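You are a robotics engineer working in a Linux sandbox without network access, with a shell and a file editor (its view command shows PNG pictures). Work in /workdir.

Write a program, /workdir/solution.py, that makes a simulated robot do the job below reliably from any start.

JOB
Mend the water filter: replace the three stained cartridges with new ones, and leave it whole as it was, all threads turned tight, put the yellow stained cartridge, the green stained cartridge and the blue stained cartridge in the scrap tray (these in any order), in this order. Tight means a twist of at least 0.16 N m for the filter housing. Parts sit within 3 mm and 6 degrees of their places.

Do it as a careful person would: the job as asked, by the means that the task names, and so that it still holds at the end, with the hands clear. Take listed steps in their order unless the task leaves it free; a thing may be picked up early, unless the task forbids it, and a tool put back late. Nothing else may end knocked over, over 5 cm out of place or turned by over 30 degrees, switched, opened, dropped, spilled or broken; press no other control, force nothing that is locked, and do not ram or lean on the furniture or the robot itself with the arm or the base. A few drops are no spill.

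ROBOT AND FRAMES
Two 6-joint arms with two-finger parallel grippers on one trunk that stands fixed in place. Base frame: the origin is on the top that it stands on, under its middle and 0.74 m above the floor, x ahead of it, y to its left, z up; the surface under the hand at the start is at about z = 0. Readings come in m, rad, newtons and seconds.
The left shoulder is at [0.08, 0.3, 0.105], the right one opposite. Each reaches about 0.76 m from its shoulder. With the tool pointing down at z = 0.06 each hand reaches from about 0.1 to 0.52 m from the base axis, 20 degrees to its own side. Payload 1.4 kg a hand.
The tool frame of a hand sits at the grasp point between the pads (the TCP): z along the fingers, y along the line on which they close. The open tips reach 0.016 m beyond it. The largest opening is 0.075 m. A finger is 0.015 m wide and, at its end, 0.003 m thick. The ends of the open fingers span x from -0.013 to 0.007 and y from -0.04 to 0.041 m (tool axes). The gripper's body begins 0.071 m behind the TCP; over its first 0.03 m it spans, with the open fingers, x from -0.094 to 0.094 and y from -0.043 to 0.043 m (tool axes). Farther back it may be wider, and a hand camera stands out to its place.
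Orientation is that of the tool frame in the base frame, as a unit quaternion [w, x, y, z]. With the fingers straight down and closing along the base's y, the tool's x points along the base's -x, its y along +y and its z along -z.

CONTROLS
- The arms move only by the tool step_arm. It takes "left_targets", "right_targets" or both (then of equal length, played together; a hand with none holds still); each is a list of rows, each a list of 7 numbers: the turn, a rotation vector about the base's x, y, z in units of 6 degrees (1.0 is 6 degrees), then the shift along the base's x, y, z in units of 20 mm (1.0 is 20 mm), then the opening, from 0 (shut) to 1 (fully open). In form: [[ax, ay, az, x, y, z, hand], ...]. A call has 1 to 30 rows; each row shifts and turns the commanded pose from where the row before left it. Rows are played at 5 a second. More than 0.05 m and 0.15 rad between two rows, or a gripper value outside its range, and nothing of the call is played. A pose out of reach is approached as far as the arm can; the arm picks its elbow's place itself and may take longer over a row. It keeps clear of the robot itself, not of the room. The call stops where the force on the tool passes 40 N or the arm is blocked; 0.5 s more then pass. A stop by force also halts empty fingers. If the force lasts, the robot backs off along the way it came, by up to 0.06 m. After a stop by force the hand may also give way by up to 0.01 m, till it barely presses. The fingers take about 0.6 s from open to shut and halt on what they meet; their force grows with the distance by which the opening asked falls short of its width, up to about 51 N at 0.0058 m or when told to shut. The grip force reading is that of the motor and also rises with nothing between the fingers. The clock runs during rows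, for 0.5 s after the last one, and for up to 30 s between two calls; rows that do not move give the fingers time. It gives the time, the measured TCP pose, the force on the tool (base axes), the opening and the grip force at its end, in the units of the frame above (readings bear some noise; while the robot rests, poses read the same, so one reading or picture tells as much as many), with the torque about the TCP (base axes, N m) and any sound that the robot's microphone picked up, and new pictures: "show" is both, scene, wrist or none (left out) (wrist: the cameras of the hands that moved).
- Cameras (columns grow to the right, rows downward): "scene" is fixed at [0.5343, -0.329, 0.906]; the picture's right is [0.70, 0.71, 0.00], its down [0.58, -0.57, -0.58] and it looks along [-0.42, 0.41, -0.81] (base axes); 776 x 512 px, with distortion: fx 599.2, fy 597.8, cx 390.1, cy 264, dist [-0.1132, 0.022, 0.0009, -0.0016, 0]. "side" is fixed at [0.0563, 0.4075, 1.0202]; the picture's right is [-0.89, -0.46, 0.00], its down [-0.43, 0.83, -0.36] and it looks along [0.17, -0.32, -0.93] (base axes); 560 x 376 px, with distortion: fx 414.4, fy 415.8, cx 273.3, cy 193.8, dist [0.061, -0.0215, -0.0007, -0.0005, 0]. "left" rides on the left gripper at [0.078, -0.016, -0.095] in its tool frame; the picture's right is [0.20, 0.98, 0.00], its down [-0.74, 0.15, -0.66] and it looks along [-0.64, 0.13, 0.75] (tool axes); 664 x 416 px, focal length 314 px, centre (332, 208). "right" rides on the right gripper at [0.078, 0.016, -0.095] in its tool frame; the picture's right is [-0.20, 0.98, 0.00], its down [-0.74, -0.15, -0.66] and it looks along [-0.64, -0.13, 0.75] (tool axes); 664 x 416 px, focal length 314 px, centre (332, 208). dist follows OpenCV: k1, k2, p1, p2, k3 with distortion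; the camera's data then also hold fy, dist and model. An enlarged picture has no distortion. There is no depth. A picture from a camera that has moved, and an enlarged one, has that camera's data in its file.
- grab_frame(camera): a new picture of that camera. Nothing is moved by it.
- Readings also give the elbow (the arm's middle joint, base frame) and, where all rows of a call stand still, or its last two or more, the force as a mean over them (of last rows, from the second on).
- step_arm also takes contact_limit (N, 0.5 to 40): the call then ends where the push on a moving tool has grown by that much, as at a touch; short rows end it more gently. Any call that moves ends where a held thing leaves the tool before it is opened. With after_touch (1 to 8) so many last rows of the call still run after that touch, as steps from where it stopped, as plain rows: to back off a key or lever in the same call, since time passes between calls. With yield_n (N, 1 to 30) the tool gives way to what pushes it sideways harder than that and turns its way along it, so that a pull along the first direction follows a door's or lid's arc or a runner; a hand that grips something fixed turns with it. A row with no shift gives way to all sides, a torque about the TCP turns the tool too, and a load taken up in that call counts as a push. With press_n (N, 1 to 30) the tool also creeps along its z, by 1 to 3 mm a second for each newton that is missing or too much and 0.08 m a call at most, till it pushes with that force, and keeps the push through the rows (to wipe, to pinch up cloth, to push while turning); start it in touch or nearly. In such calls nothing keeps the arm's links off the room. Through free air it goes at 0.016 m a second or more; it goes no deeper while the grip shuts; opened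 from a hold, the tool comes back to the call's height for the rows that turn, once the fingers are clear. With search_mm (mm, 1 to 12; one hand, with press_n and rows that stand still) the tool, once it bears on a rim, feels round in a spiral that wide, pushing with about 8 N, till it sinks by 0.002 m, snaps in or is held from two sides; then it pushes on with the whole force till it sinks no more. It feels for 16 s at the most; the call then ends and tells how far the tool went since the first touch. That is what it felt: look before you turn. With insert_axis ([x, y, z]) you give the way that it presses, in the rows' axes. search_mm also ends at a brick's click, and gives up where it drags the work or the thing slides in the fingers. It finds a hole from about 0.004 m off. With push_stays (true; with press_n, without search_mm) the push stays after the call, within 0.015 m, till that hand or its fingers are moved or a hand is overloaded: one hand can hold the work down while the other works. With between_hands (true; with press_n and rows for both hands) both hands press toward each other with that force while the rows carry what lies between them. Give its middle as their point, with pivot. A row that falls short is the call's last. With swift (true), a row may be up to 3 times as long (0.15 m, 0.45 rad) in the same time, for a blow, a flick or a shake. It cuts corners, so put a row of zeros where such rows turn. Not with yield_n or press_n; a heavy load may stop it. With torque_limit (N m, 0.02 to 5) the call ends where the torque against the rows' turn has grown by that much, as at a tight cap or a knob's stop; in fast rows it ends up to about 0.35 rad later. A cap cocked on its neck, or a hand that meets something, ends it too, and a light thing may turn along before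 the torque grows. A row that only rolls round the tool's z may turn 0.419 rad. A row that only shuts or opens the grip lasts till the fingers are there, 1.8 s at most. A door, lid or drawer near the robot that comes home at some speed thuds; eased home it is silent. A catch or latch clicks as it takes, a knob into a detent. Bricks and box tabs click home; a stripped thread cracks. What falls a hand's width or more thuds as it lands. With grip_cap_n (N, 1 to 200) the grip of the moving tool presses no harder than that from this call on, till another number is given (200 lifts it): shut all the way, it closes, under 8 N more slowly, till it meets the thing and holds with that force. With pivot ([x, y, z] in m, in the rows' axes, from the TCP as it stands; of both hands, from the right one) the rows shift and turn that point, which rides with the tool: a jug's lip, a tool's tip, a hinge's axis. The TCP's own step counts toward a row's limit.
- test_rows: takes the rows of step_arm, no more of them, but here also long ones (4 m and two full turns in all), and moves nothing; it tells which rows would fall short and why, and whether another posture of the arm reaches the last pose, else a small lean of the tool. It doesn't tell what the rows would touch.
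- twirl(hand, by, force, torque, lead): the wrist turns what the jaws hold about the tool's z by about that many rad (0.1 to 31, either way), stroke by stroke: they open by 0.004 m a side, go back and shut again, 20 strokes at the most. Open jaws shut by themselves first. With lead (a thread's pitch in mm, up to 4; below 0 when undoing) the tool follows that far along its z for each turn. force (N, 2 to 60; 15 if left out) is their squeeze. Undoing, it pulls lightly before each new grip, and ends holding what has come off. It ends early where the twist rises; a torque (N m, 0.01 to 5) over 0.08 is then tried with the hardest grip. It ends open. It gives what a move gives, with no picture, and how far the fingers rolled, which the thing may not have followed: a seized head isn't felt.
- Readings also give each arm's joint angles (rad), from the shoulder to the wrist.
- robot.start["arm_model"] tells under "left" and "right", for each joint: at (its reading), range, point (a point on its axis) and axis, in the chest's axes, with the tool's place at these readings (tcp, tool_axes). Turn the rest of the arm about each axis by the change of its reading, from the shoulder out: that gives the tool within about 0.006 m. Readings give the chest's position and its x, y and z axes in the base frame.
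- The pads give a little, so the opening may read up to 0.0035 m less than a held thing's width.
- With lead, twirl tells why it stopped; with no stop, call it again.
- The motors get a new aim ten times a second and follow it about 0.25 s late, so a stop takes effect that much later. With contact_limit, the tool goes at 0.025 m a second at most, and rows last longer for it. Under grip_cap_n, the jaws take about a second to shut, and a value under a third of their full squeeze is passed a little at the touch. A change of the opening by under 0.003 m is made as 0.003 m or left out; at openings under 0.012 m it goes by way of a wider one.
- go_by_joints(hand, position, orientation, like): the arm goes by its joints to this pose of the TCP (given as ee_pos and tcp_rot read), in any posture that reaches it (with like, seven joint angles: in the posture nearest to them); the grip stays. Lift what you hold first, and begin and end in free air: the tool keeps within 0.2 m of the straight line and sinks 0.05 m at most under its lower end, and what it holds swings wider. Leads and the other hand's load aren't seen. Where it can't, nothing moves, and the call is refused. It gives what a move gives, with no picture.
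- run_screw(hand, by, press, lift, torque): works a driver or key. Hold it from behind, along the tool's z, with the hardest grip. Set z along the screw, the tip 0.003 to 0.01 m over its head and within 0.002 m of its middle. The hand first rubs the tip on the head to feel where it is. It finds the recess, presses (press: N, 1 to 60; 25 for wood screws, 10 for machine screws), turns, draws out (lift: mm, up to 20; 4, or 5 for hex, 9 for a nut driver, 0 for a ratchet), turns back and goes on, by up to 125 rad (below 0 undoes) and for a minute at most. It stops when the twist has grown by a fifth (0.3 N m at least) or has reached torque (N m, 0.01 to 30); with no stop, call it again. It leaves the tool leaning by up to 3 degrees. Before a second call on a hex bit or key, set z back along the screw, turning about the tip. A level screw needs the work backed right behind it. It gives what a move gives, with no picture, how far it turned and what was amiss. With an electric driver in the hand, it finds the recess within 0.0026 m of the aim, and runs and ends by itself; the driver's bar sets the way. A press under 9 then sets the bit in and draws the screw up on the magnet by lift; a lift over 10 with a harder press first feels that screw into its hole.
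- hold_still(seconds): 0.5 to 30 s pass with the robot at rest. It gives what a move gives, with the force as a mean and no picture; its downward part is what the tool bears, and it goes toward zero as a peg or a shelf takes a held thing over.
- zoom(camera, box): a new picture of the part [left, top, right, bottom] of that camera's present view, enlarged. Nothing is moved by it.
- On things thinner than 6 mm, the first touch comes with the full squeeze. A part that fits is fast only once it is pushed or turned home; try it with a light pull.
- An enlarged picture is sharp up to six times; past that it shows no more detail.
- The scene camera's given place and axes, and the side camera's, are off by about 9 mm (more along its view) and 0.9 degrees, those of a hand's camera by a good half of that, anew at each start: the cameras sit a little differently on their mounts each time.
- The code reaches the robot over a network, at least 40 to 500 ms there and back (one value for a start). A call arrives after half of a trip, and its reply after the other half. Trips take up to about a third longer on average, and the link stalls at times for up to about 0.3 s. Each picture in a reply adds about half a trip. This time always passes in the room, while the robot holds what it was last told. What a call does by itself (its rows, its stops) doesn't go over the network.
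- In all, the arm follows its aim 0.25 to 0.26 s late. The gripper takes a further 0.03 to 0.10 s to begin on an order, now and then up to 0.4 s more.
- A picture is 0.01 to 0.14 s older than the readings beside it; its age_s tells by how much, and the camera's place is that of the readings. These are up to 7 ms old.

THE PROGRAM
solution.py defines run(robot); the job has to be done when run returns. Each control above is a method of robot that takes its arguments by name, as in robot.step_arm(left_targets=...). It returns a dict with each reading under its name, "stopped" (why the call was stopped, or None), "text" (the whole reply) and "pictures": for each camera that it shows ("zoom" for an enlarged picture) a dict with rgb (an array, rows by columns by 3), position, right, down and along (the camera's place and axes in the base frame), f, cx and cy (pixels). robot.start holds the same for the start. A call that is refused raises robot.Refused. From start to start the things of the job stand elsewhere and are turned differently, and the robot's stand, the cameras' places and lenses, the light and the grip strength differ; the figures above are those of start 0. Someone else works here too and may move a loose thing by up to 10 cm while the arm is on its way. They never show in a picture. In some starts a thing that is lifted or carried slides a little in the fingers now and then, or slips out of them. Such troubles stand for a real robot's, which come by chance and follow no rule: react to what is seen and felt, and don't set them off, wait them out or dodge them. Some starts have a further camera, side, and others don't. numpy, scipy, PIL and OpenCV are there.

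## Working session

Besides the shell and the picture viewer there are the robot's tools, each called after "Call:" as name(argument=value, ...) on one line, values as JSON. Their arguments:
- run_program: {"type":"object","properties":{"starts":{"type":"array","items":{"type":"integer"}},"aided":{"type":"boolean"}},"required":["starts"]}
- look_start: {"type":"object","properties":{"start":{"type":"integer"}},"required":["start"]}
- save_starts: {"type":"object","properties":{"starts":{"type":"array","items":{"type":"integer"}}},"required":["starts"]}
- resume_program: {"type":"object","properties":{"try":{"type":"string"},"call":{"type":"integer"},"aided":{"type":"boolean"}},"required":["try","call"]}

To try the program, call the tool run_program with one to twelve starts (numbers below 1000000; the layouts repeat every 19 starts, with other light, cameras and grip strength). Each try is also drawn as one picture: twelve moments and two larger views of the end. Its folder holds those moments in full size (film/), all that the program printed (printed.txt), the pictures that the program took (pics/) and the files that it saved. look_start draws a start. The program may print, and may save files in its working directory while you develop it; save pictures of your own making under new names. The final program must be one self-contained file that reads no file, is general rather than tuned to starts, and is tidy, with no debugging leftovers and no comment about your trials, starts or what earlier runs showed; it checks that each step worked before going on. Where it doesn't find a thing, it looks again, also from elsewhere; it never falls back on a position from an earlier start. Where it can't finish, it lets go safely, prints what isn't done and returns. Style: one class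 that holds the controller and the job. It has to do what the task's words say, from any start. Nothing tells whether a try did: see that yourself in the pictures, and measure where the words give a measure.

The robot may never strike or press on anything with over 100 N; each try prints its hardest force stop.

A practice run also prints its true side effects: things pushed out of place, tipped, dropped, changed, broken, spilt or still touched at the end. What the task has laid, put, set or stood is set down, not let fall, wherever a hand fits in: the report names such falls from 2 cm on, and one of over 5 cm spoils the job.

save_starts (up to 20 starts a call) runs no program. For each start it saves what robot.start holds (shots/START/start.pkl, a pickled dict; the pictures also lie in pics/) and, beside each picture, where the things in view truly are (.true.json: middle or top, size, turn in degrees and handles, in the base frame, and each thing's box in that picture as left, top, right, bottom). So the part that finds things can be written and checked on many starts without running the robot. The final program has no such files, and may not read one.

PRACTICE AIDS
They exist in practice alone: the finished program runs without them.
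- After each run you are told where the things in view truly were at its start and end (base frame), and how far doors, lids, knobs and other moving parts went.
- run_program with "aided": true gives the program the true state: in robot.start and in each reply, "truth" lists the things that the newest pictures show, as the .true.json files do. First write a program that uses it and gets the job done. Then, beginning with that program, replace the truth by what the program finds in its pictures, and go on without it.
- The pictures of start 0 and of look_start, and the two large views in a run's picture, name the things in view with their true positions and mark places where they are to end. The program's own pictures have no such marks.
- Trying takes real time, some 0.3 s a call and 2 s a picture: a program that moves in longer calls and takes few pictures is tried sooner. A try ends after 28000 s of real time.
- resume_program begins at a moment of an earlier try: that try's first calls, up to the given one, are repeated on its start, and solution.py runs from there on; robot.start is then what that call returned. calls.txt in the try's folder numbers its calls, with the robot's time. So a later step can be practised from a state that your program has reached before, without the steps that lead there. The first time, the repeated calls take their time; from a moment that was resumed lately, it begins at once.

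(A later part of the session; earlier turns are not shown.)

View /workdir/dev/m0.png

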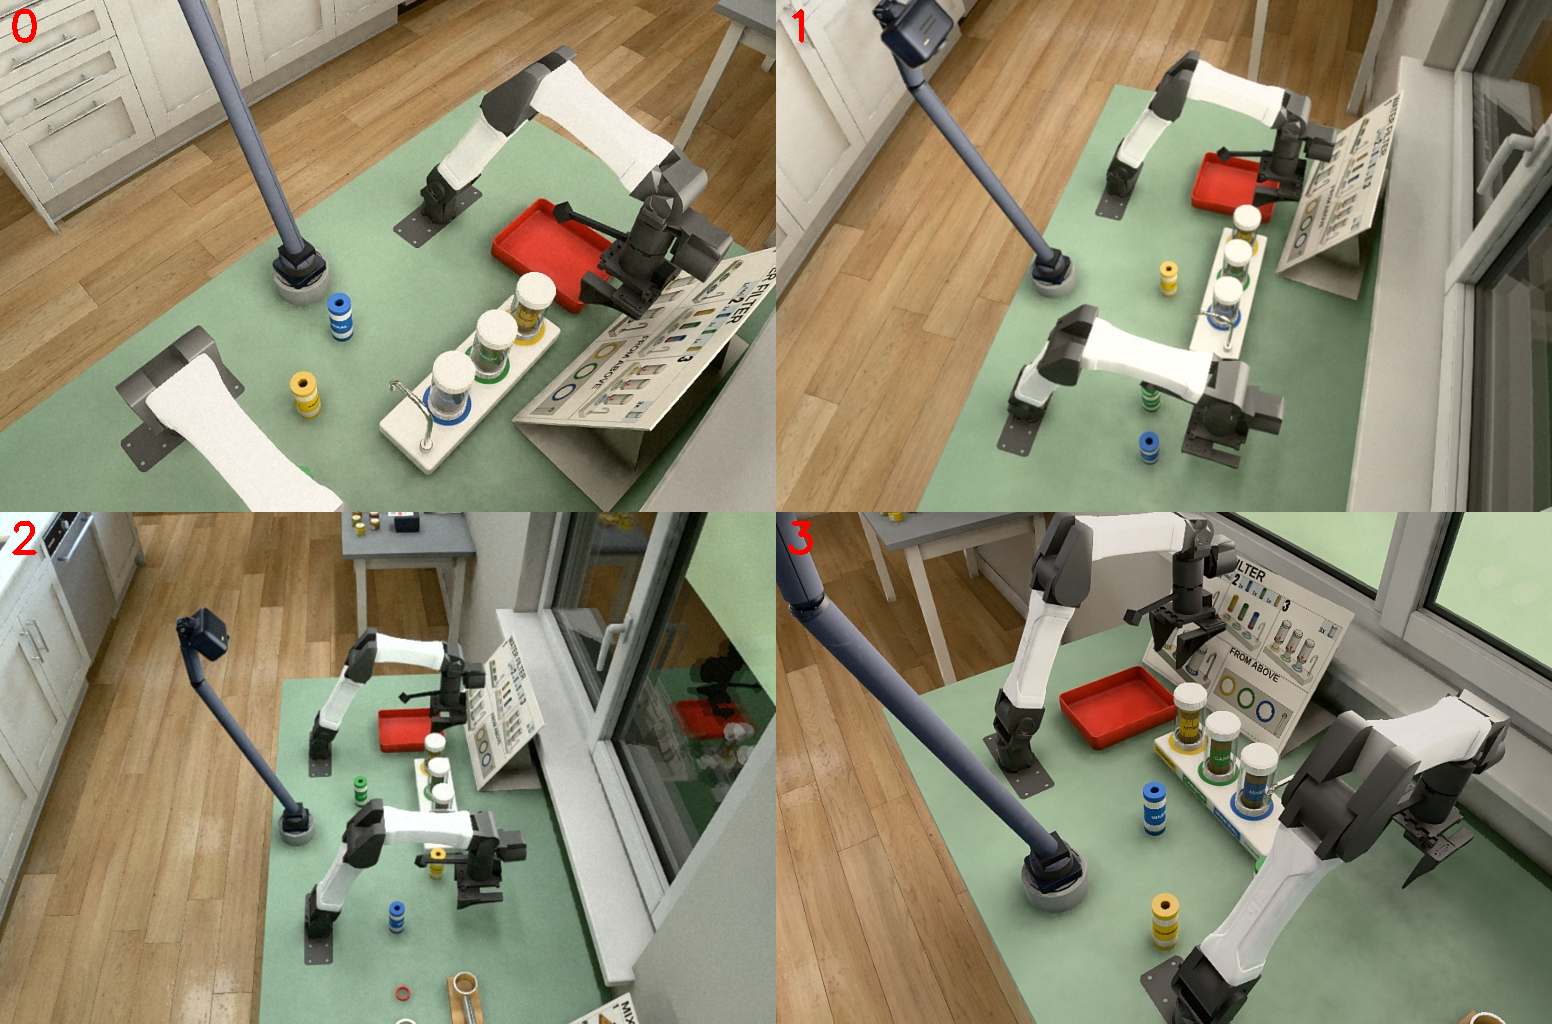

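View /workdir/dev/m1.png

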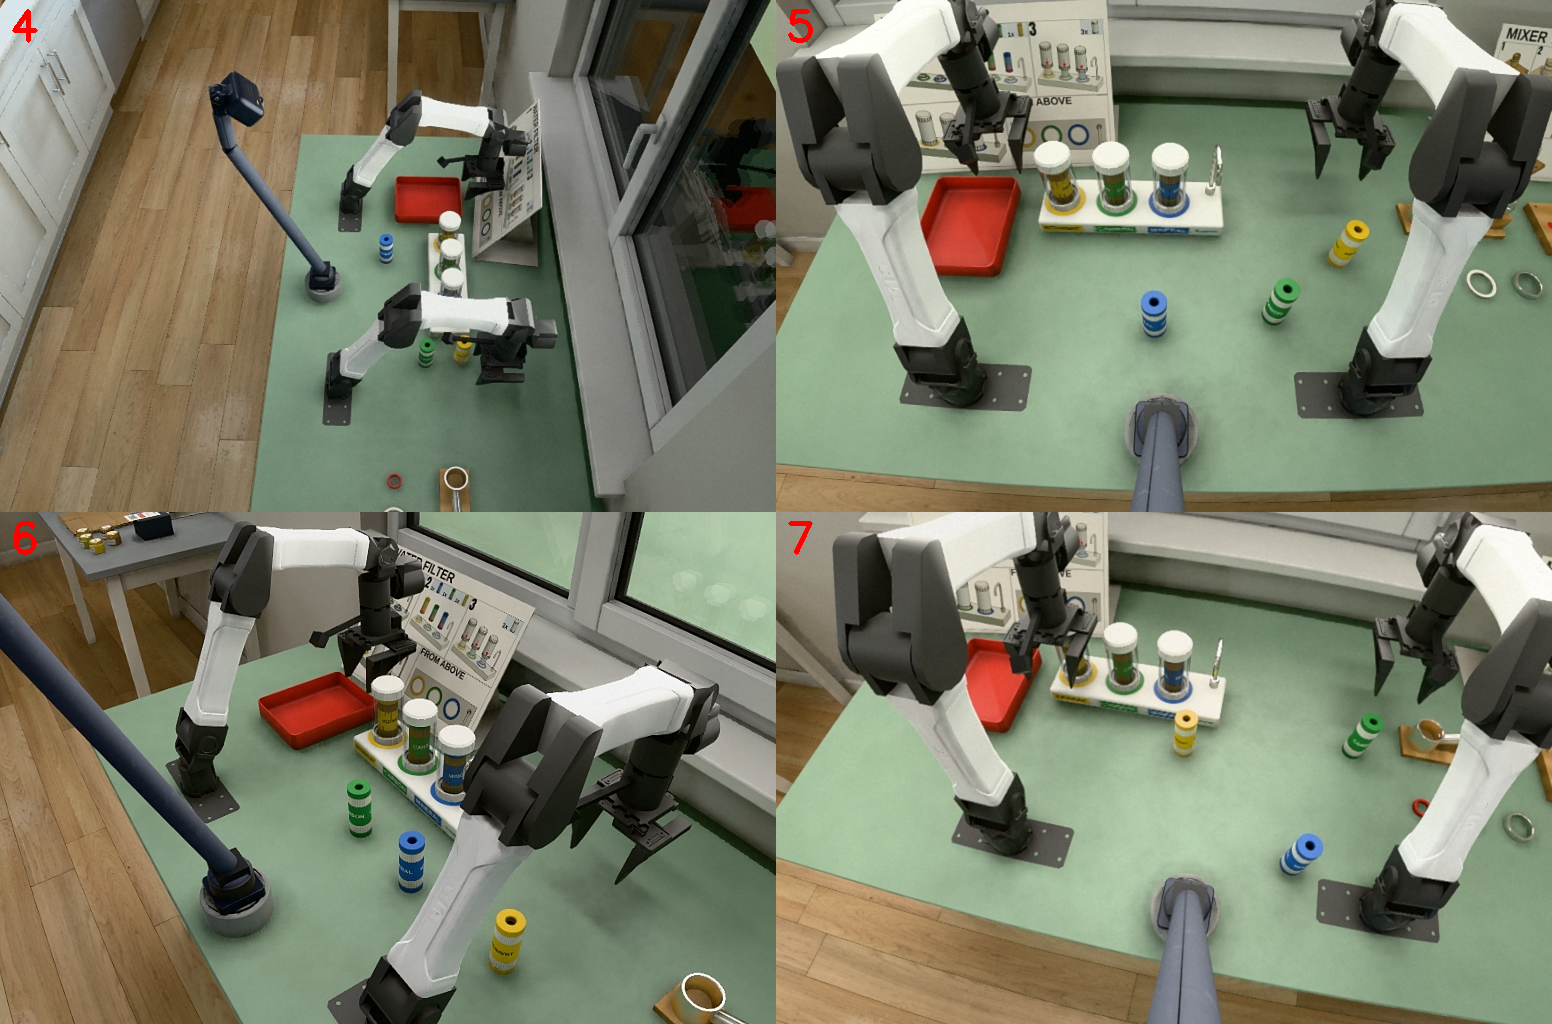

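View /workdir/dev/m2.png

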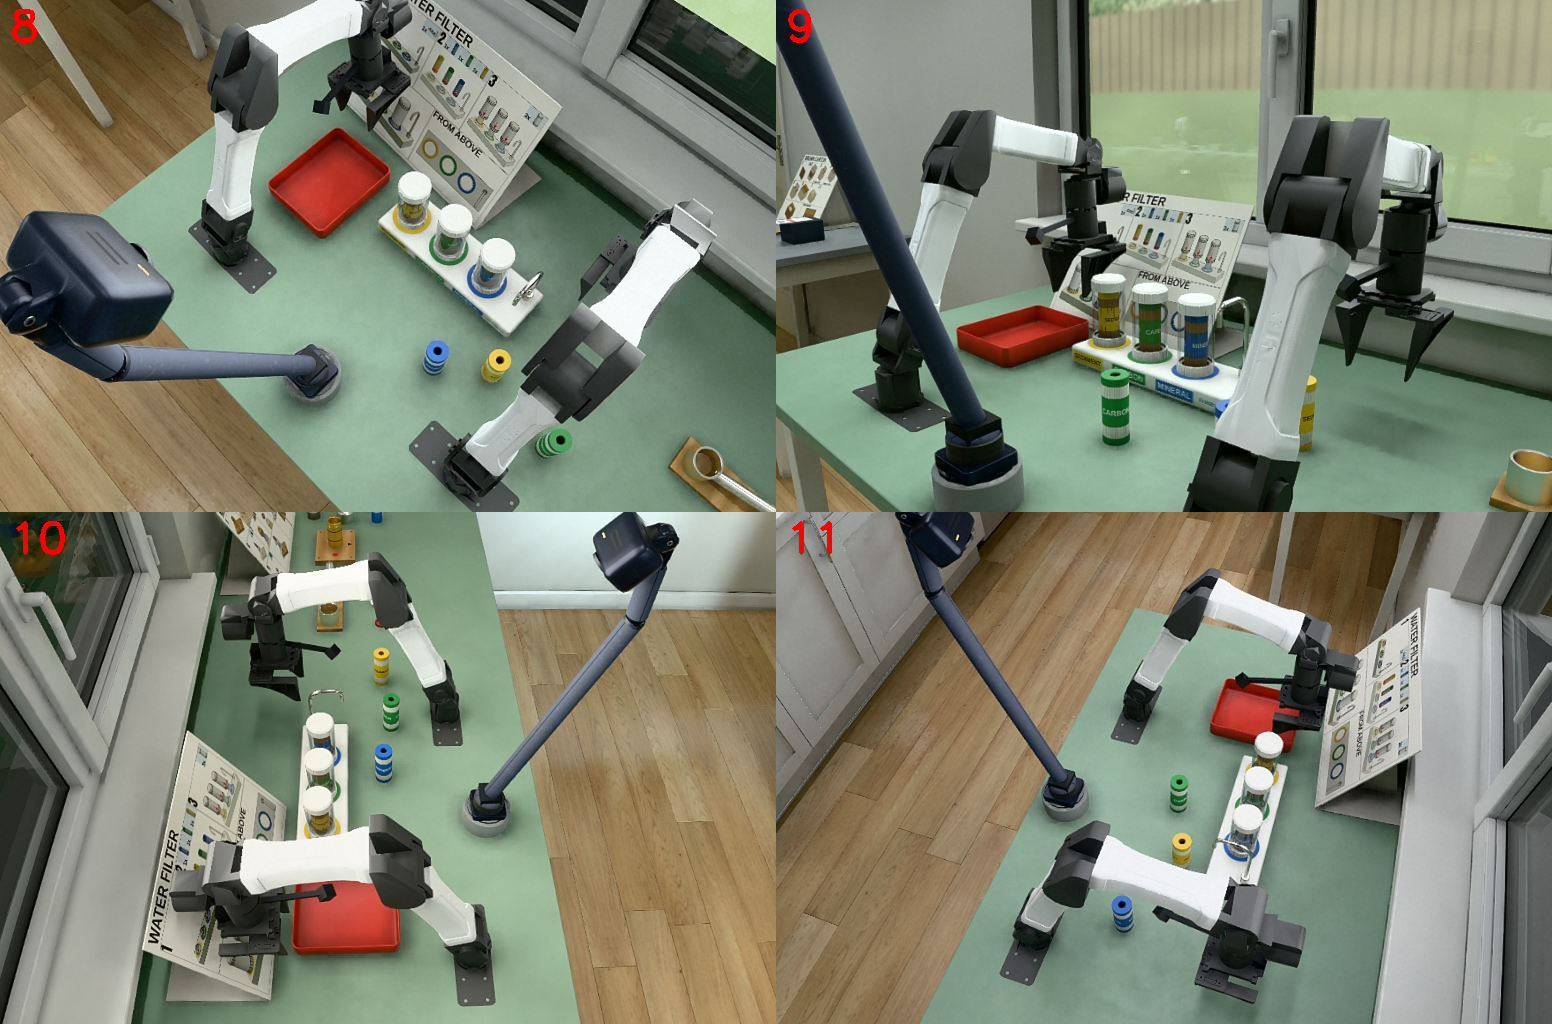

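View /workdir/dev/m3.png

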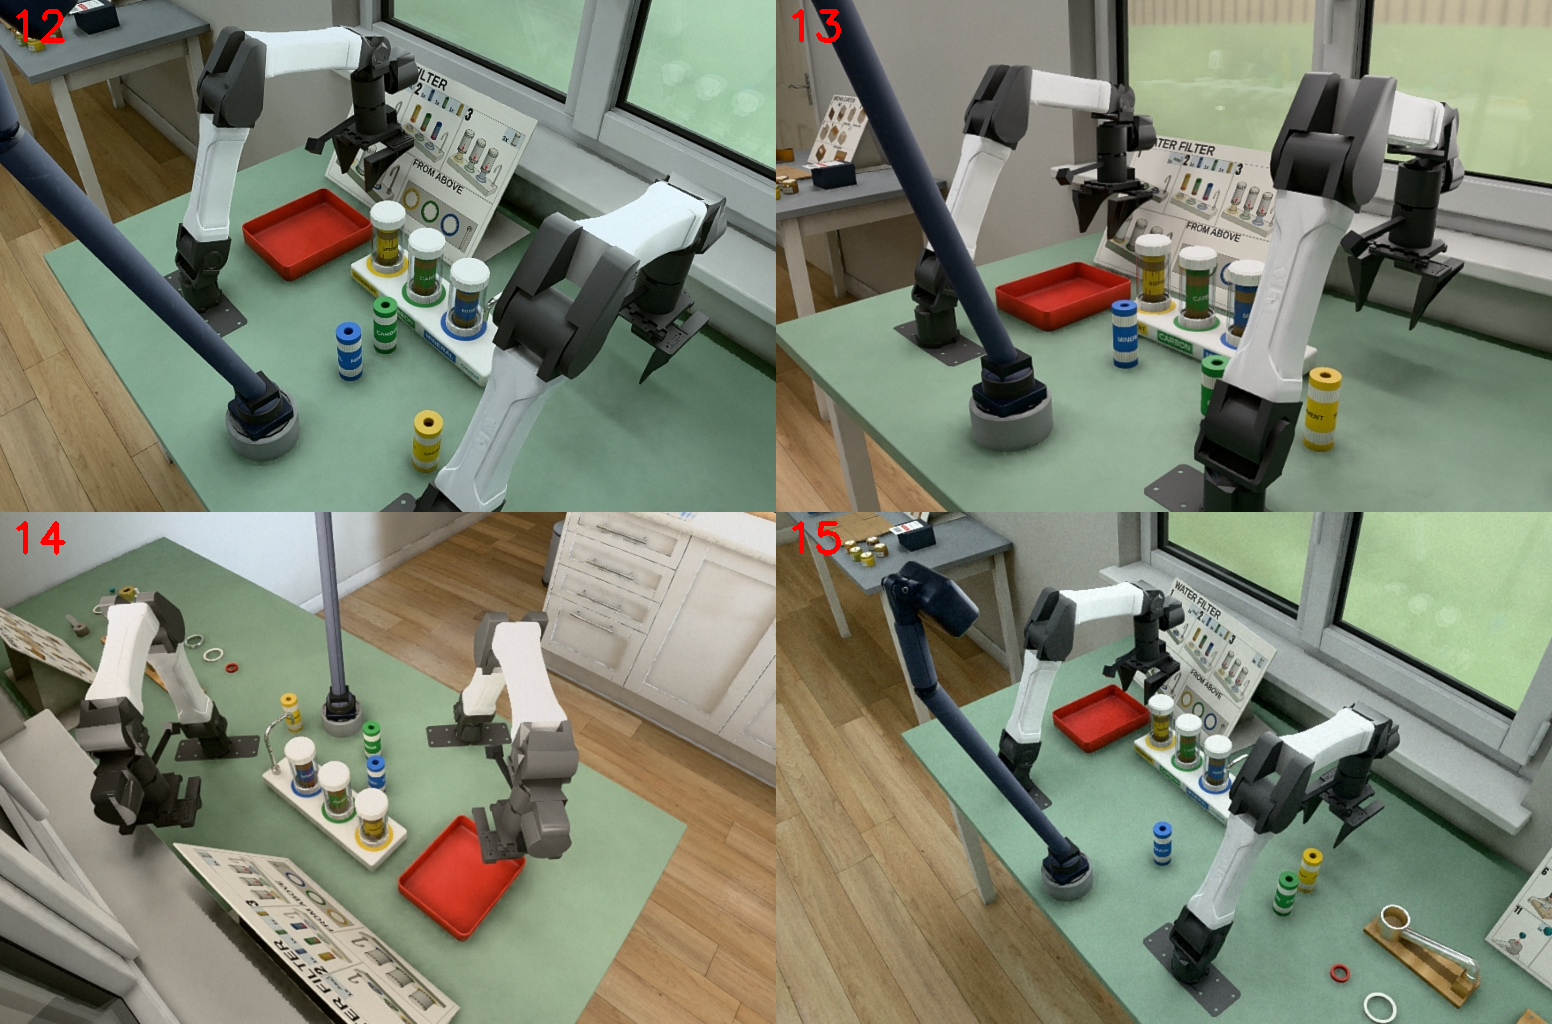

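View /workdir/dev/m4.png

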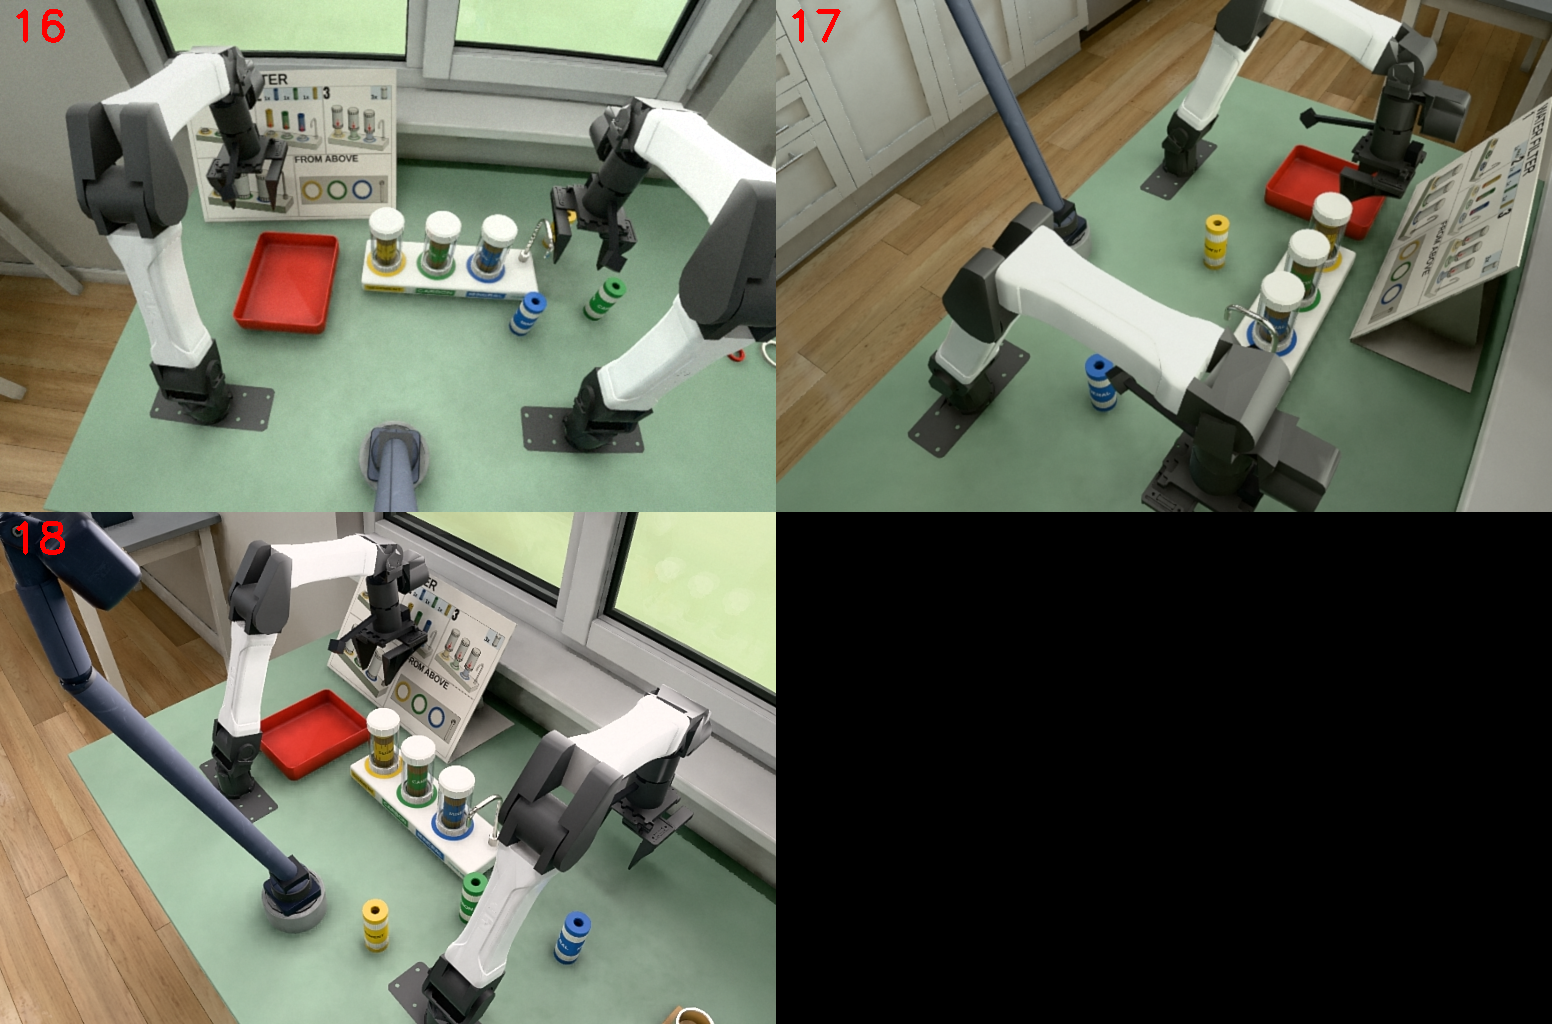

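```bash
cd /workdir; cat > solution.py <<'E'
import numpy as np, os, sys
def run(robot):
    print(os.getcwd(), sys.version, os.listdir('.'))
    print(robot.start.keys())
    print(robot.start.get('truth'))
    r=robot.step_arm(left_targets=[[0,0,0,0,0,1,1]]*5+[[0,0,0,-1,1,0,1]]*9, show='both')
    print(r['text'])
    print(r.keys())
    for b in ([290,170,490,330],[300,260,460,380],[400,270,520,370],[300,330,380,400]):
        r=robot.zoom(camera='scene',box=b)
        print(r['text'], {k:(v if k!='rgb' else v.shape) for k,v in r['pictures']['zoom'].items()})
E
```

```text
(no output)
```

Call:
run_program(starts=[9], aided=true)

```text
start 9: the program ran to its end; ended at 4 s after 5 calls; force stops 0; side effects: none; picture: runs/002_start9/film.png
truly, at the start (base frame, m): filter cartridge middle [0.347, -0.213, 0.048], turned -71.0 degrees; filter cartridge middle [0.202, -0.018, 0.048], turned 49.0 degrees; filter cartridge middle [0.224, -0.187, 0.048], turned -90.0 degrees; filter housing middle [0.395, 0.187, 0.093], turned -90.0 degrees; filter housing middle [0.395, 0.092, 0.093], turned -90.0 degrees; filter housing middle [0.395, -0.003, 0.093], turned -90.0 degrees; stained cartridge middle [0.395, 0.187, 0.082], turned -90.0 degrees; stained cartridge middle [0.395, 0.092, 0.082], turned -90.0 degrees; stained cartridge middle [0.395, -0.003, 0.082], turned -90.0 degrees; filter scrap top [0.345, 0.365, 0.004], turned -90.0 degrees; scrap tray middle [0.345, 0.365, 0.02], turned -90.0 degrees; leaflet middle [0.577, 0.256, 0.133], turned -92.0 degrees; filter base middle [0.395, 0.065, 0.085], turned -90.0 degrees; swivel spout middle [0.395, -0.563, 0.052], turned 0.0 degrees; spout rest middle [0.395, -0.563, 0.023], turned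 0.0 degrees
truly, at the end (base frame, m): filter cartridge middle [0.347, -0.213, 0.048], turned -71.0 degrees; filter cartridge middle [0.202, -0.018, 0.048], turned 49.0 degrees; filter cartridge middle [0.224, -0.187, 0.048], turned -90.0 degrees; filter housing middle [0.395, 0.187, 0.093], turned -90.0 degrees; filter housing middle [0.395, 0.092, 0.093], turned -90.0 degrees; filter housing middle [0.395, -0.003, 0.093], turned -90.0 degrees; stained cartridge middle [0.395, 0.187, 0.082], turned -90.0 degrees; stained cartridge middle [0.395, 0.092, 0.082], turned -90.0 degrees; stained cartridge middle [0.395, -0.003, 0.082], turned -90.0 degrees; filter scrap top [0.345, 0.365, 0.004], turned -90.0 degrees; scrap tray middle [0.345, 0.365, 0.02], turned -90.0 degrees; leaflet middle [0.577, 0.256, 0.133], turned -92.0 degrees; filter base middle [0.395, 0.065, 0.085], turned -90.0 degrees; swivel spout middle [0.395, -0.563, 0.052], turned 0.0 degrees; spout rest middle [0.395, -0.563, 0.023], turned 0.0 degrees
03, -0.08, 0.0]
left_finger_gap: 0.075
left_finger_force: 0.1
left_joint angles: [0.009, 0.436, 0.0, 1.175, 1.515, 1.55, 0.017]
left_elbow: [0.191, 0.2989, 0.3441]
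left hand out of reach, approached as far as the arm can: row 3 (row 3: joint 4 at its end (1 is at the shoulder); short by 0.022 m and 0.0 rad)
right_ee_pos: [0.4002, -0.2916, 0.1229]
right_tcp_rot: [-0.002, 0.003, 1.0, 0.011]
right_contact_force: [-0.2, 0.1, 0.3]
right_moment: [-0.01, -0.01, -0.02]
right_finger_gap: 0.075
right_finger_force: 0.1
right_joint angles: [0.01, 0.445, 0.0, 1.288, 1.412, 1.548, 0.019]
right_elbow: [0.194, -0.2978, 0.343]
left joints allow a turn about the tool's z of: [2.094, -2.094]
chest position: [-0.0, 0.0001, 0.1049]
chest axes: [[1.0, 0.0, 0.0], [0.0, 1.0, 0.0], [0.0, 0.0, 1.0]]
dict_keys(['stopped', 'text', 't', 'left_ee_pos', 'left_tcp_rot', 'left_contact_force', 'left_moment', 'left_finger_gap', 'left_finger_force', 'left_joint angles', 'left_elbow', 'left hand out of reach, approached as far as the arm can', 'right_ee_pos', 'right_tcp_rot', 'right_contact_force', 'right_moment', 'right_finger_gap', 'right_finger_force', 'right_joint angles', 'right_elbow', "left joints allow a turn about the tool's z of", 'chest position', 'chest axes', 'truth', 'pictures'])
3.18 times; it has an f, cx and cy of its own {'position': array([-0.3335, -0.5604,  0.42  ]), 'right': array([ 0.6442, -0.7649,  0.    ]), 'down': array([-0.1967, -0.1656, -0.9664]), 'along': array([ 0.7392,  0.6225, -0.2572]), 'f': 2033.7, 'cx': 387.9, 'cy': 301.6, 'age_s': 0.067, 'rgb': (513, 776, 3)}
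4.24 times; it has an f, cx and cy of its own {'position': array([-0.3335, -0.5604,  0.42  ]), 'right': array([ 0.6442, -0.7649,  0.    ]), 'down': array([-0.1967, -0.1656, -0.9664]), 'along': array([ 0.7392,  0.6225, -0.2572]), 'f': 2712.6, 'cx': 430.8, 'cy': 16.8, 'age_s': 0.072, 'rgb': (513, 776, 3)}
5.08 times; it has an f, cx and cy of its own {'position': array([-0.3335, -0.5604,  0.42  ]), 'right': array([ 0.6442, -0.7649,  0.    ]), 'down': array([-0.1967, -0.1656, -0.9664]), 'along': array([ 0.7392,  0.6225, -0.2572]), 'f': 3246.1, 'cx': 29.8, 'cy': -30.7, 'age_s': 0.09, 'rgb': (513, 776, 3)}
7.23 times; it has an f, cx and cy of its own {'position': array([-0.3335, -0.5604,  0.42  ]), 'right': array([ 0.6442, -0.7649,  0.    ]), 'down': array([-0.1967, -0.1656, -0.9664]), 'along': array([ 0.7392,  0.6225, -0.2572]), 'f': 4621.7, 'cx': 752.2, 'cy': -479.2, 'age_s': 0.071, 'rgb': (513, 776, 3)}
```

```bash
cd /workdir; ls -R runs/002_start9 | head -60; head -c 1500 runs/002_start9/printed.txt; cat runs/002_start9/calls.txt
```

```text
runs/002_start9:
calls.txt
film
film.png
pics
printed.txt
solution.py

runs/002_start9/film:
00_0s.png
01_0s.png
02_0s.png
03_1s.png
04_1s.png
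05_1s.png
06_1s.png
07_1s.png
08_1s.png
09_4s.png
10_4s.png
11_4s.png

runs/002_start9/pics:
000_left.json
000_left.png
000_right.json
000_right.png
000_scene.json
000_scene.png
000_side.json
000_side.png
001_left.json
001_left.png
001_scene.json
001_scene.png
002_zoom.json
002_zoom.png
003_zoom.json
003_zoom.png
004_zoom.json
004_zoom.png
005_zoom.json
005_zoom.png
/workdir/runs/002_start9 3.13.15 (main, Aug  5 2026, 12:25:43) [GCC 15.3.0] ['.link', 'solution.py', 'printed.txt', 'pics']
dict_keys(['stopped', 'text', 't', 'left_ee_pos', 'left_tcp_rot', 'left_contact_force', 'left_moment', 'left_finger_gap', 'left_finger_force', 'left_joint angles', 'left_elbow', 'right_ee_pos', 'right_tcp_rot', 'right_contact_force', 'right_moment', 'right_finger_gap', 'right_finger_force', 'right_joint angles', 'right_elbow', 'chest position', 'chest axes', 'truth', 'pictures', 'arm_model'])
[{'name': 'filter cartridge', 'centre': [0.347, -0.213, 0.048], 'size': [0.036, 0.036, 0.095], 'yaw': -71.0, 'tilt': 0, 'foot_top_z': [0.0, 0.095]}, {'name': 'filter cartridge', 'centre': [0.202, -0.018, 0.048], 'size': [0.036, 0.036, 0.095], 'yaw': 49.0, 'tilt': 0, 'foot_top_z': [0.0, 0.095]}, {'name': 'filter cartridge', 'centre': [0.224, -0.187, 0.048], 'size': [0.036, 0.036, 0.095], 'yaw': -90.0, 'tilt': 0, 'foot_top_z': [0.0, 0.095]}, {'name': 'filter housing', 'centre': [0.395, 0.187, 0.093], 'size': [0.058, 0.058, 0.118], 'yaw': -90.0, 'tilt': 0, 'foot_top_z': [0.034, 0.152]}, {'name': 'filter housing', 'centre': [0.395, 0.092, 0.093], 'size': [0.058, 0.058, 0.118], 'yaw': -90.0, 'tilt': 0, 'foot_top_z': [0.034, 0.152]}, {'name': 'filter housing', 'centre': [0.395, -0.003, 0.093], 'size': [0.058, 0.058, 0.118], 'yaw': -90.0, 'tilt': 0, 'foot_top_z': [0.034, 0.152]}, {'name': 'stained cartridge',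 'centre': [0.395, 0.187, 0.082], 'size': [0.036, 0.036, 0.095], 1 1.4 s step_arm
2 2.1 s zoom
3 2.8 s zoom
4 3.3 s zoom
5 3.9 s zoom
```

```bash
cd /workdir; cat > dev/mo.py <<'E'
import sys, cv2, numpy as np
# usage: mo.py out cols scale files...
out=sys.argv[1]; cols=int(sys.argv[2]); sc=float(sys.argv[3])
ims=[]
for f in sys.argv[4:]:
    im=cv2.imread(f); im=cv2.resize(im,None,fx=sc,fy=sc,interpolation=cv2.INTER_AREA if sc<1 else cv2.INTER_CUBIC)
    cv2.putText(im,f.split('/')[-1][:-4],(4,14),0,0.5,(0,0,255),1); ims.append(im)
H=max(i.shape[0] for i in ims); W=max(i.shape[1] for i in ims)
rows=(len(ims)+cols-1)//cols
M=np.zeros((rows*H,cols*W,3),np.uint8)
for k,i in enumerate(ims): M[k//cols*H:k//cols*H+i.shape[0],k%cols*W:k%cols*W+i.shape[1]]=i
cv2.imwrite(out,M)
E
python3 dev/mo.py dev/v.png 2 1 runs/002_start9/pics/00[2-5]_zoom.png
```

```text
(no output)
```

View /workdir/dev/v.png

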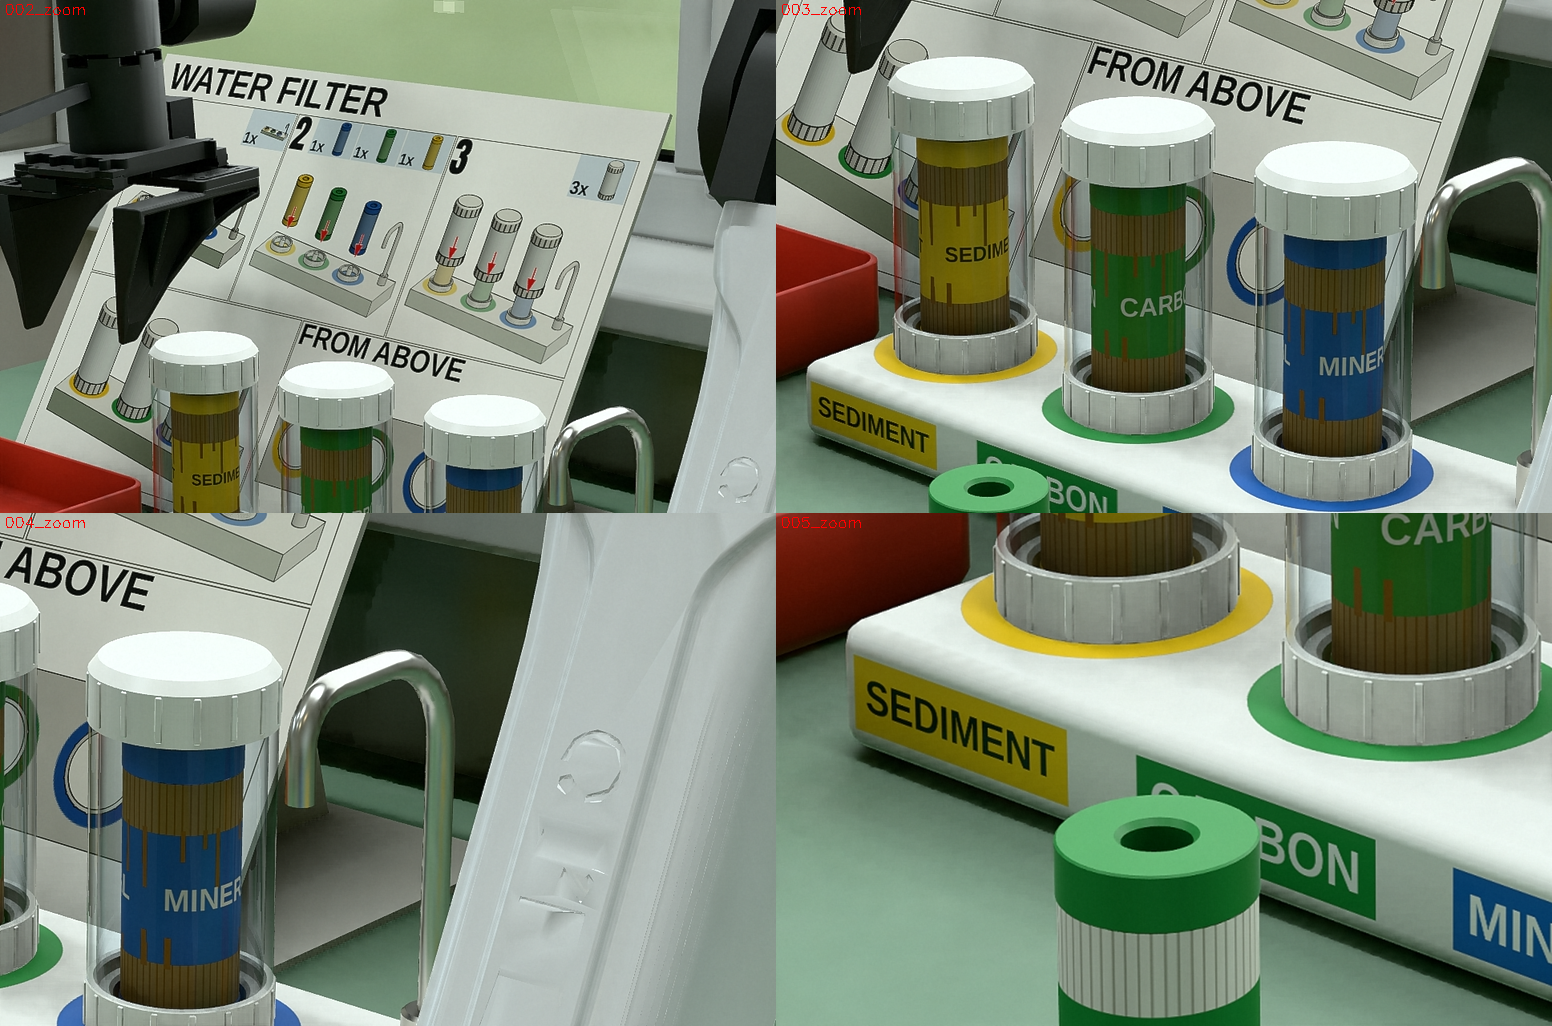

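```bash
cd /workdir; cat > dev/kin0.py <<'E'
import pickle, numpy as np
from scipy.spatial.transform import Rotation as Rot
np.set_printoptions(precision=4,suppress=True,linewidth=160)
def fk(m,q,chest=np.array([0,0,.105])):
    R=np.eye(3); t=np.zeros(3); pts=[]; axs=[]
    for i in range(7):
        a=np.array(m['axis'][i]); p=np.array(m['point'][i])
        pts.append(R@p+t+chest); axs.append(R@a)
        if np.linalg.norm(a)<.5: continue
        Ri=Rot.from_rotvec(a/np.linalg.norm(a)*(q[i]-m['at'][i])).as_matrix()
        t=t+R@(p-Ri@p); R=R@Ri
    return R@np.array(m['tcp'])+t+chest, R@np.array(m['tool_axes']).T, np.array(pts), np.array(axs)
for i in (0,3,7,14):
    s=pickle.load(open(f'shots/{i}/start.pkl','rb'))
    for h in('left','right'):
        m=s['arm_model'][h]
        p,R,pts,axs=fk(m,[0,0,0,np.pi/2,np.pi/2,np.pi/2,0])
        print(i,h,p); print(R); 
        if i==0: print(np.hstack([pts,axs]))
E
python3 dev/kin0.py
```

```text
0 left [0.281  0.3    0.1887]
[[-1.      0.0001 -0.0001]
 [ 0.      1.     -0.0001]
 [ 0.     -0.     -1.    ]]
[[ 0.06    0.3     0.0641  0.      0.     -1.    ]
 [ 0.08    0.3     0.105   0.0001  1.      0.    ]
 [ 0.08    0.3     0.105   0.      0.      0.    ]
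 [ 0.08    0.3     0.3691  0.0001  1.     -0.    ]
 [ 0.325   0.2999  0.429   0.0001  1.     -0.    ]
 [ 0.3645  0.3     0.355   1.     -0.0001 -0.0001]
 [ 0.3249  0.2999  0.3197  0.0001  0.0001  1.    ]]
0 right [ 0.281  -0.3     0.1887]
[[-1.     -0.0001 -0.0001]
 [-0.      1.      0.    ]
 [ 0.     -0.     -1.    ]]
[[ 0.06   -0.3     0.0641  0.      0.      1.    ]
 [ 0.08   -0.3     0.105   0.0001  1.      0.    ]
 [ 0.08   -0.3     0.105   0.      0.      0.    ]
 [ 0.08   -0.3     0.369   0.0001  1.      0.    ]
 [ 0.325  -0.3     0.429   0.0001  1.      0.    ]
 [ 0.3645 -0.3     0.355  -1.      0.0001  0.    ]
 [ 0.325  -0.3     0.3197 -0.0001  0.     -1.    ]]
3 left [0.281  0.3    0.1888]
[[-1.      0.      0.0001]
 [-0.      1.      0.    ]
 [-0.      0.     -1.    ]]
3 right [ 0.281  -0.3     0.1887]
[[-1.     -0.      0.0001]
 [-0.0001  1.     -0.    ]
 [-0.0001 -0.     -1.    ]]
7 left [0.281  0.3    0.1887]
[[-1.     -0.0001  0.    ]
 [-0.0001  1.      0.    ]
 [ 0.      0.     -1.    ]]
7 right [ 0.281  -0.3     0.1888]
[[-1.     -0.      0.    ]
 [-0.      1.     -0.    ]
 [-0.0001 -0.0001 -1.    ]]
14 left [0.281  0.3    0.1887]
[[-1.     -0.     -0.    ]
 [-0.      1.     -0.0001]
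 [ 0.0001 -0.0001 -1.    ]]
14 right [ 0.281  -0.3     0.1888]
[[-1.     -0.0001  0.    ]
 [-0.      1.     -0.    ]
 [-0.      0.     -1.    ]]
```

```bash
cd /workdir; cat > dev/kin.py <<'E'
import numpy as np
from scipy.spatial.transform import Rotation as Rot
np.set_printoptions(precision=4,suppress=True,linewidth=200)
LO=np.array([-2.58309,-1.53589,0.03491,-1.53589,0.03491,-2.05949]); HI=np.array([3.01942,2.05949,3.05433,1.53589,3.10669,2.05949])
SIDE={'left':1,'right':-1}
def Rx(a): c,s=np.cos(a),np.sin(a); return np.array([[1,0,0],[0,c,-s],[0,s,c]])
def Ry(a): c,s=np.cos(a),np.sin(a); return np.array([[c,0,s],[0,1,0],[-s,0,c]])
def Rz(a): c,s=np.cos(a),np.sin(a); return np.array([[c,-s,0],[s,c,0],[0,0,1]])
DOWN=np.diag([-1.,1,-1])
def fk(h,q):
    s=SIDE[h]
    R=Rz(-s*q[0]); b=np.array([.06,s*.3,.105]); sh=b+R@[.02,0,0]
    R=R@Ry(q[1]); el=sh+R@[0,0,.264]
    R=R@Ry(q[2]-np.pi/2); w1=el+R@[.245,0,.06]
    R=R@Ry(q[3]-np.pi/2); w2=w1+R@[0,0,-.074]
    R=R@Rx(s*(q[4]-np.pi/2))@Rz(s*q[5])
    p=w2+R@[-.044,0,-.1663]
    return p,R@DOWN,np.array([sh,el,w1,w2])
def ik(h,p,T):
    s=SIDE[h]
    R=T@DOWN; w2=p-R@[-.044,0,-.1663]-[.06,s*.3,.105]
    yaw=np.arctan2(w2[1],w2[0]); M=Rz(-yaw)@R
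    b=-np.arcsin(np.clip(M[1,2],-1,1)); a=np.arctan2(M[0,2],M[2,2]); c=np.arctan2(M[1,0],M[1,1])
    r=np.hypot(w2[0],w2[1])-.02+.074*np.sin(a); z=w2[2]+.074*np.cos(a)
    L1,L2=.264,np.hypot(.245,.06); d=np.hypot(r,z)
    ce=(d*d-L1*L1-L2*L2)/(2*L1*L2)
    if abs(ce)>1: return None
    e=np.arccos(ce)
    q2=np.arctan2(r,z)-np.arctan2(L2*np.sin(e),L1+L2*ce)
    q3=e+np.arctan2(.06,.245)
    return np.array([-s*yaw,q2,q3,a+np.pi-q2-q3,np.pi/2+s*b,s*c])
def margin(q): return -1 if q is None else min((q-LO).min(),(HI-q).min())
def ori(az,tilt): return Rz(az)@Ry(-tilt)@DOWN
if __name__=='__main__':
    import pickle
    s=pickle.load(open('shots/0/start.pkl','rb'))
    for h in SIDE:
        q=np.delete(s['arm_model'][h]['at'],2); p,T,_=fk(h,q); print(p,s['arm_model'][h]['tcp']); print(T.T-s['arm_model'][h]['tool_axes']); print(ik(h,p,T)-q)
    for z in (.142,.255):
      print('z',z)
      for r in (.25,.3,.35,.4,.45,.5,.55,.6,.65):
        line=f'r={r:.2f} '
        for t in (-45,-30,0,10,15,20,25,30,35,45,60,75):
            ok=[a for a in range(0,181,5) if margin(ik('left',np.array([.06+r,.3,z]),ori(np.radians(a),np.radians(t))))>.04]
            line+=f'|{t}:'+(f'{ok[0]:3d}-{ok[-1]:3d}' if ok else '   -   ')
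        print(line)
E
python3 dev/kin.py
```

```text
[0.4002 0.2917 0.1152] [0.4002, 0.2916, 0.0102]
[[ 0.     -0.     -0.    ]
 [-0.0001  0.      0.    ]
 [ 0.0001  0.0001 -0.    ]]
[ 0. -0.  0.  0.  0.  0.]
[ 0.3984 -0.2932  0.1223] [0.3984, -0.2933, 0.0173]
[[ 0.      0.     -0.    ]
 [ 0.0001  0.      0.    ]
 [ 0.0001 -0.      0.    ]]
[ 0. -0.  0. -0.  0.  0.]
z 0.142
r=0.25 |-45: 95-140|-30: 85-135|0:  0-120|10:  0-115|15:  0-105|20:  0-100|25:  0- 95|30:  0- 90|35:  0- 85|45:  0- 80|60:  0- 70|75:  0- 60
r=0.30 |-45: 95-135|-30: 90-130|0:  0-120|10:  0-115|15:  0-105|20:  0-100|25:  0- 95|30:  0- 90|35:  0- 85|45:  0- 80|60:  0- 75|75:  0- 65
r=0.35 |-45: 95-130|-30: 90-130|0: 35-120|10:  0-105|15:  0- 95|20:  0- 90|25:  0- 90|30:  0- 85|35:  0- 85|45:  0- 80|60:  0- 75|75:  0- 70
r=0.40 |-45:100-125|-30:100-125|0:110-120|10:  0- 70|15:  0- 75|20:  0- 80|25:  0- 80|30:  0- 80|35:  0- 80|45:  0- 80|60:  0- 75|75:  0- 70
r=0.45 |-45:105-125|-30:105-125|0:   -   |10:   -   |15:  0- 40|20:  0- 60|25:  0- 65|30:  0- 70|35:  0- 70|45:  0- 75|60:  0- 75|75:  0- 70
r=0.50 |-45:110-125|-30:115-125|0:   -   |10:   -   |15:   -   |20:   -   |25:  0- 40|30:  0- 50|35:  0- 60|45:  0- 65|60:  0- 70|75:  0- 70
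r=0.55 |-45:115-120|-30:   -   |0:   -   |10:   -   |15:   -   |20:   -   |25:   -   |30:   -   |35:  0- 30|45:  0- 50|60:  0- 60|75:  0- 70
r=0.60 |-45:   -   |-30:   -   |0:   -   |10:   -   |15:   -   |20:   -   |25:   -   |30:   -   |35:   -   |45:  0- 25|60:  0- 50|75:  0- 60
r=0.65 |-45:   -   |-30:   -   |0:   -   |10:   -   |15:   -   |20:   -   |25:   -   |30:   -   |35:   -   |45:   -   |60:  0- 30|75:  0- 50
z 0.255
r=0.25 |-45:135-140|-30:   -   |0:   -   |10:   -   |15:   -   |20:   -   |25:  0- 30|30:  0- 40|35:  0- 45|45:  0- 50|60:  0- 50|75:  0- 50
r=0.30 |-45:125-135|-30:130-130|0:   -   |10:   -   |15:   -   |20:   -   |25:  0- 30|30:  0- 45|35:  0- 50|45:  0- 55|60:  0- 60|75:  0- 55
r=0.35 |-45:120-130|-30:130-130|0:   -   |10:   -   |15:   -   |20:   -   |25:  0- 25|30:  0- 40|35:  0- 50|45:  0- 55|60:  0- 60|75:  0- 60
r=0.40 |-45:120-125|-30:   -   |0:   -   |10:   -   |15:   -   |20:   -   |25:   -   |30:  0- 30|35:  0- 45|45:  0- 55|60:  0- 60|75:  0- 65
r=0.45 |-45:120-125|-30:   -   |0:   -   |10:   -   |15:   -   |20:   -   |25:   -   |30:   -   |35:  0- 30|45:  0- 50|60:  0- 60|75:  0- 65
r=0.50 |-45:125-125|-30:   -   |0:   -   |10:   -   |15:   -   |20:   -   |25:   -   |30:   -   |35:   -   |45:  0- 35|60:  0- 55|75:  0- 65
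r=0.55 |-45:   -   |-30:   -   |0:   -   |10:   -   |15:   -   |20:   -   |25:   -   |30:   -   |35:   -   |45:   -   |60:  0- 45|75:  0- 60
r=0.60 |-45:   -   |-30:   -   |0:   -   |10:   -   |15:   -   |20:   -   |25:   -   |30:   -   |35:   -   |45:   -   |60:  0- 25|75:  0- 50
r=0.65 |-45:   -   |-30:   -   |0:   -   |10:   -   |15:   -   |20:   -   |25:   -   |30:   -   |35:   -   |45:   -   |60:   -   |75:  0- 30
```

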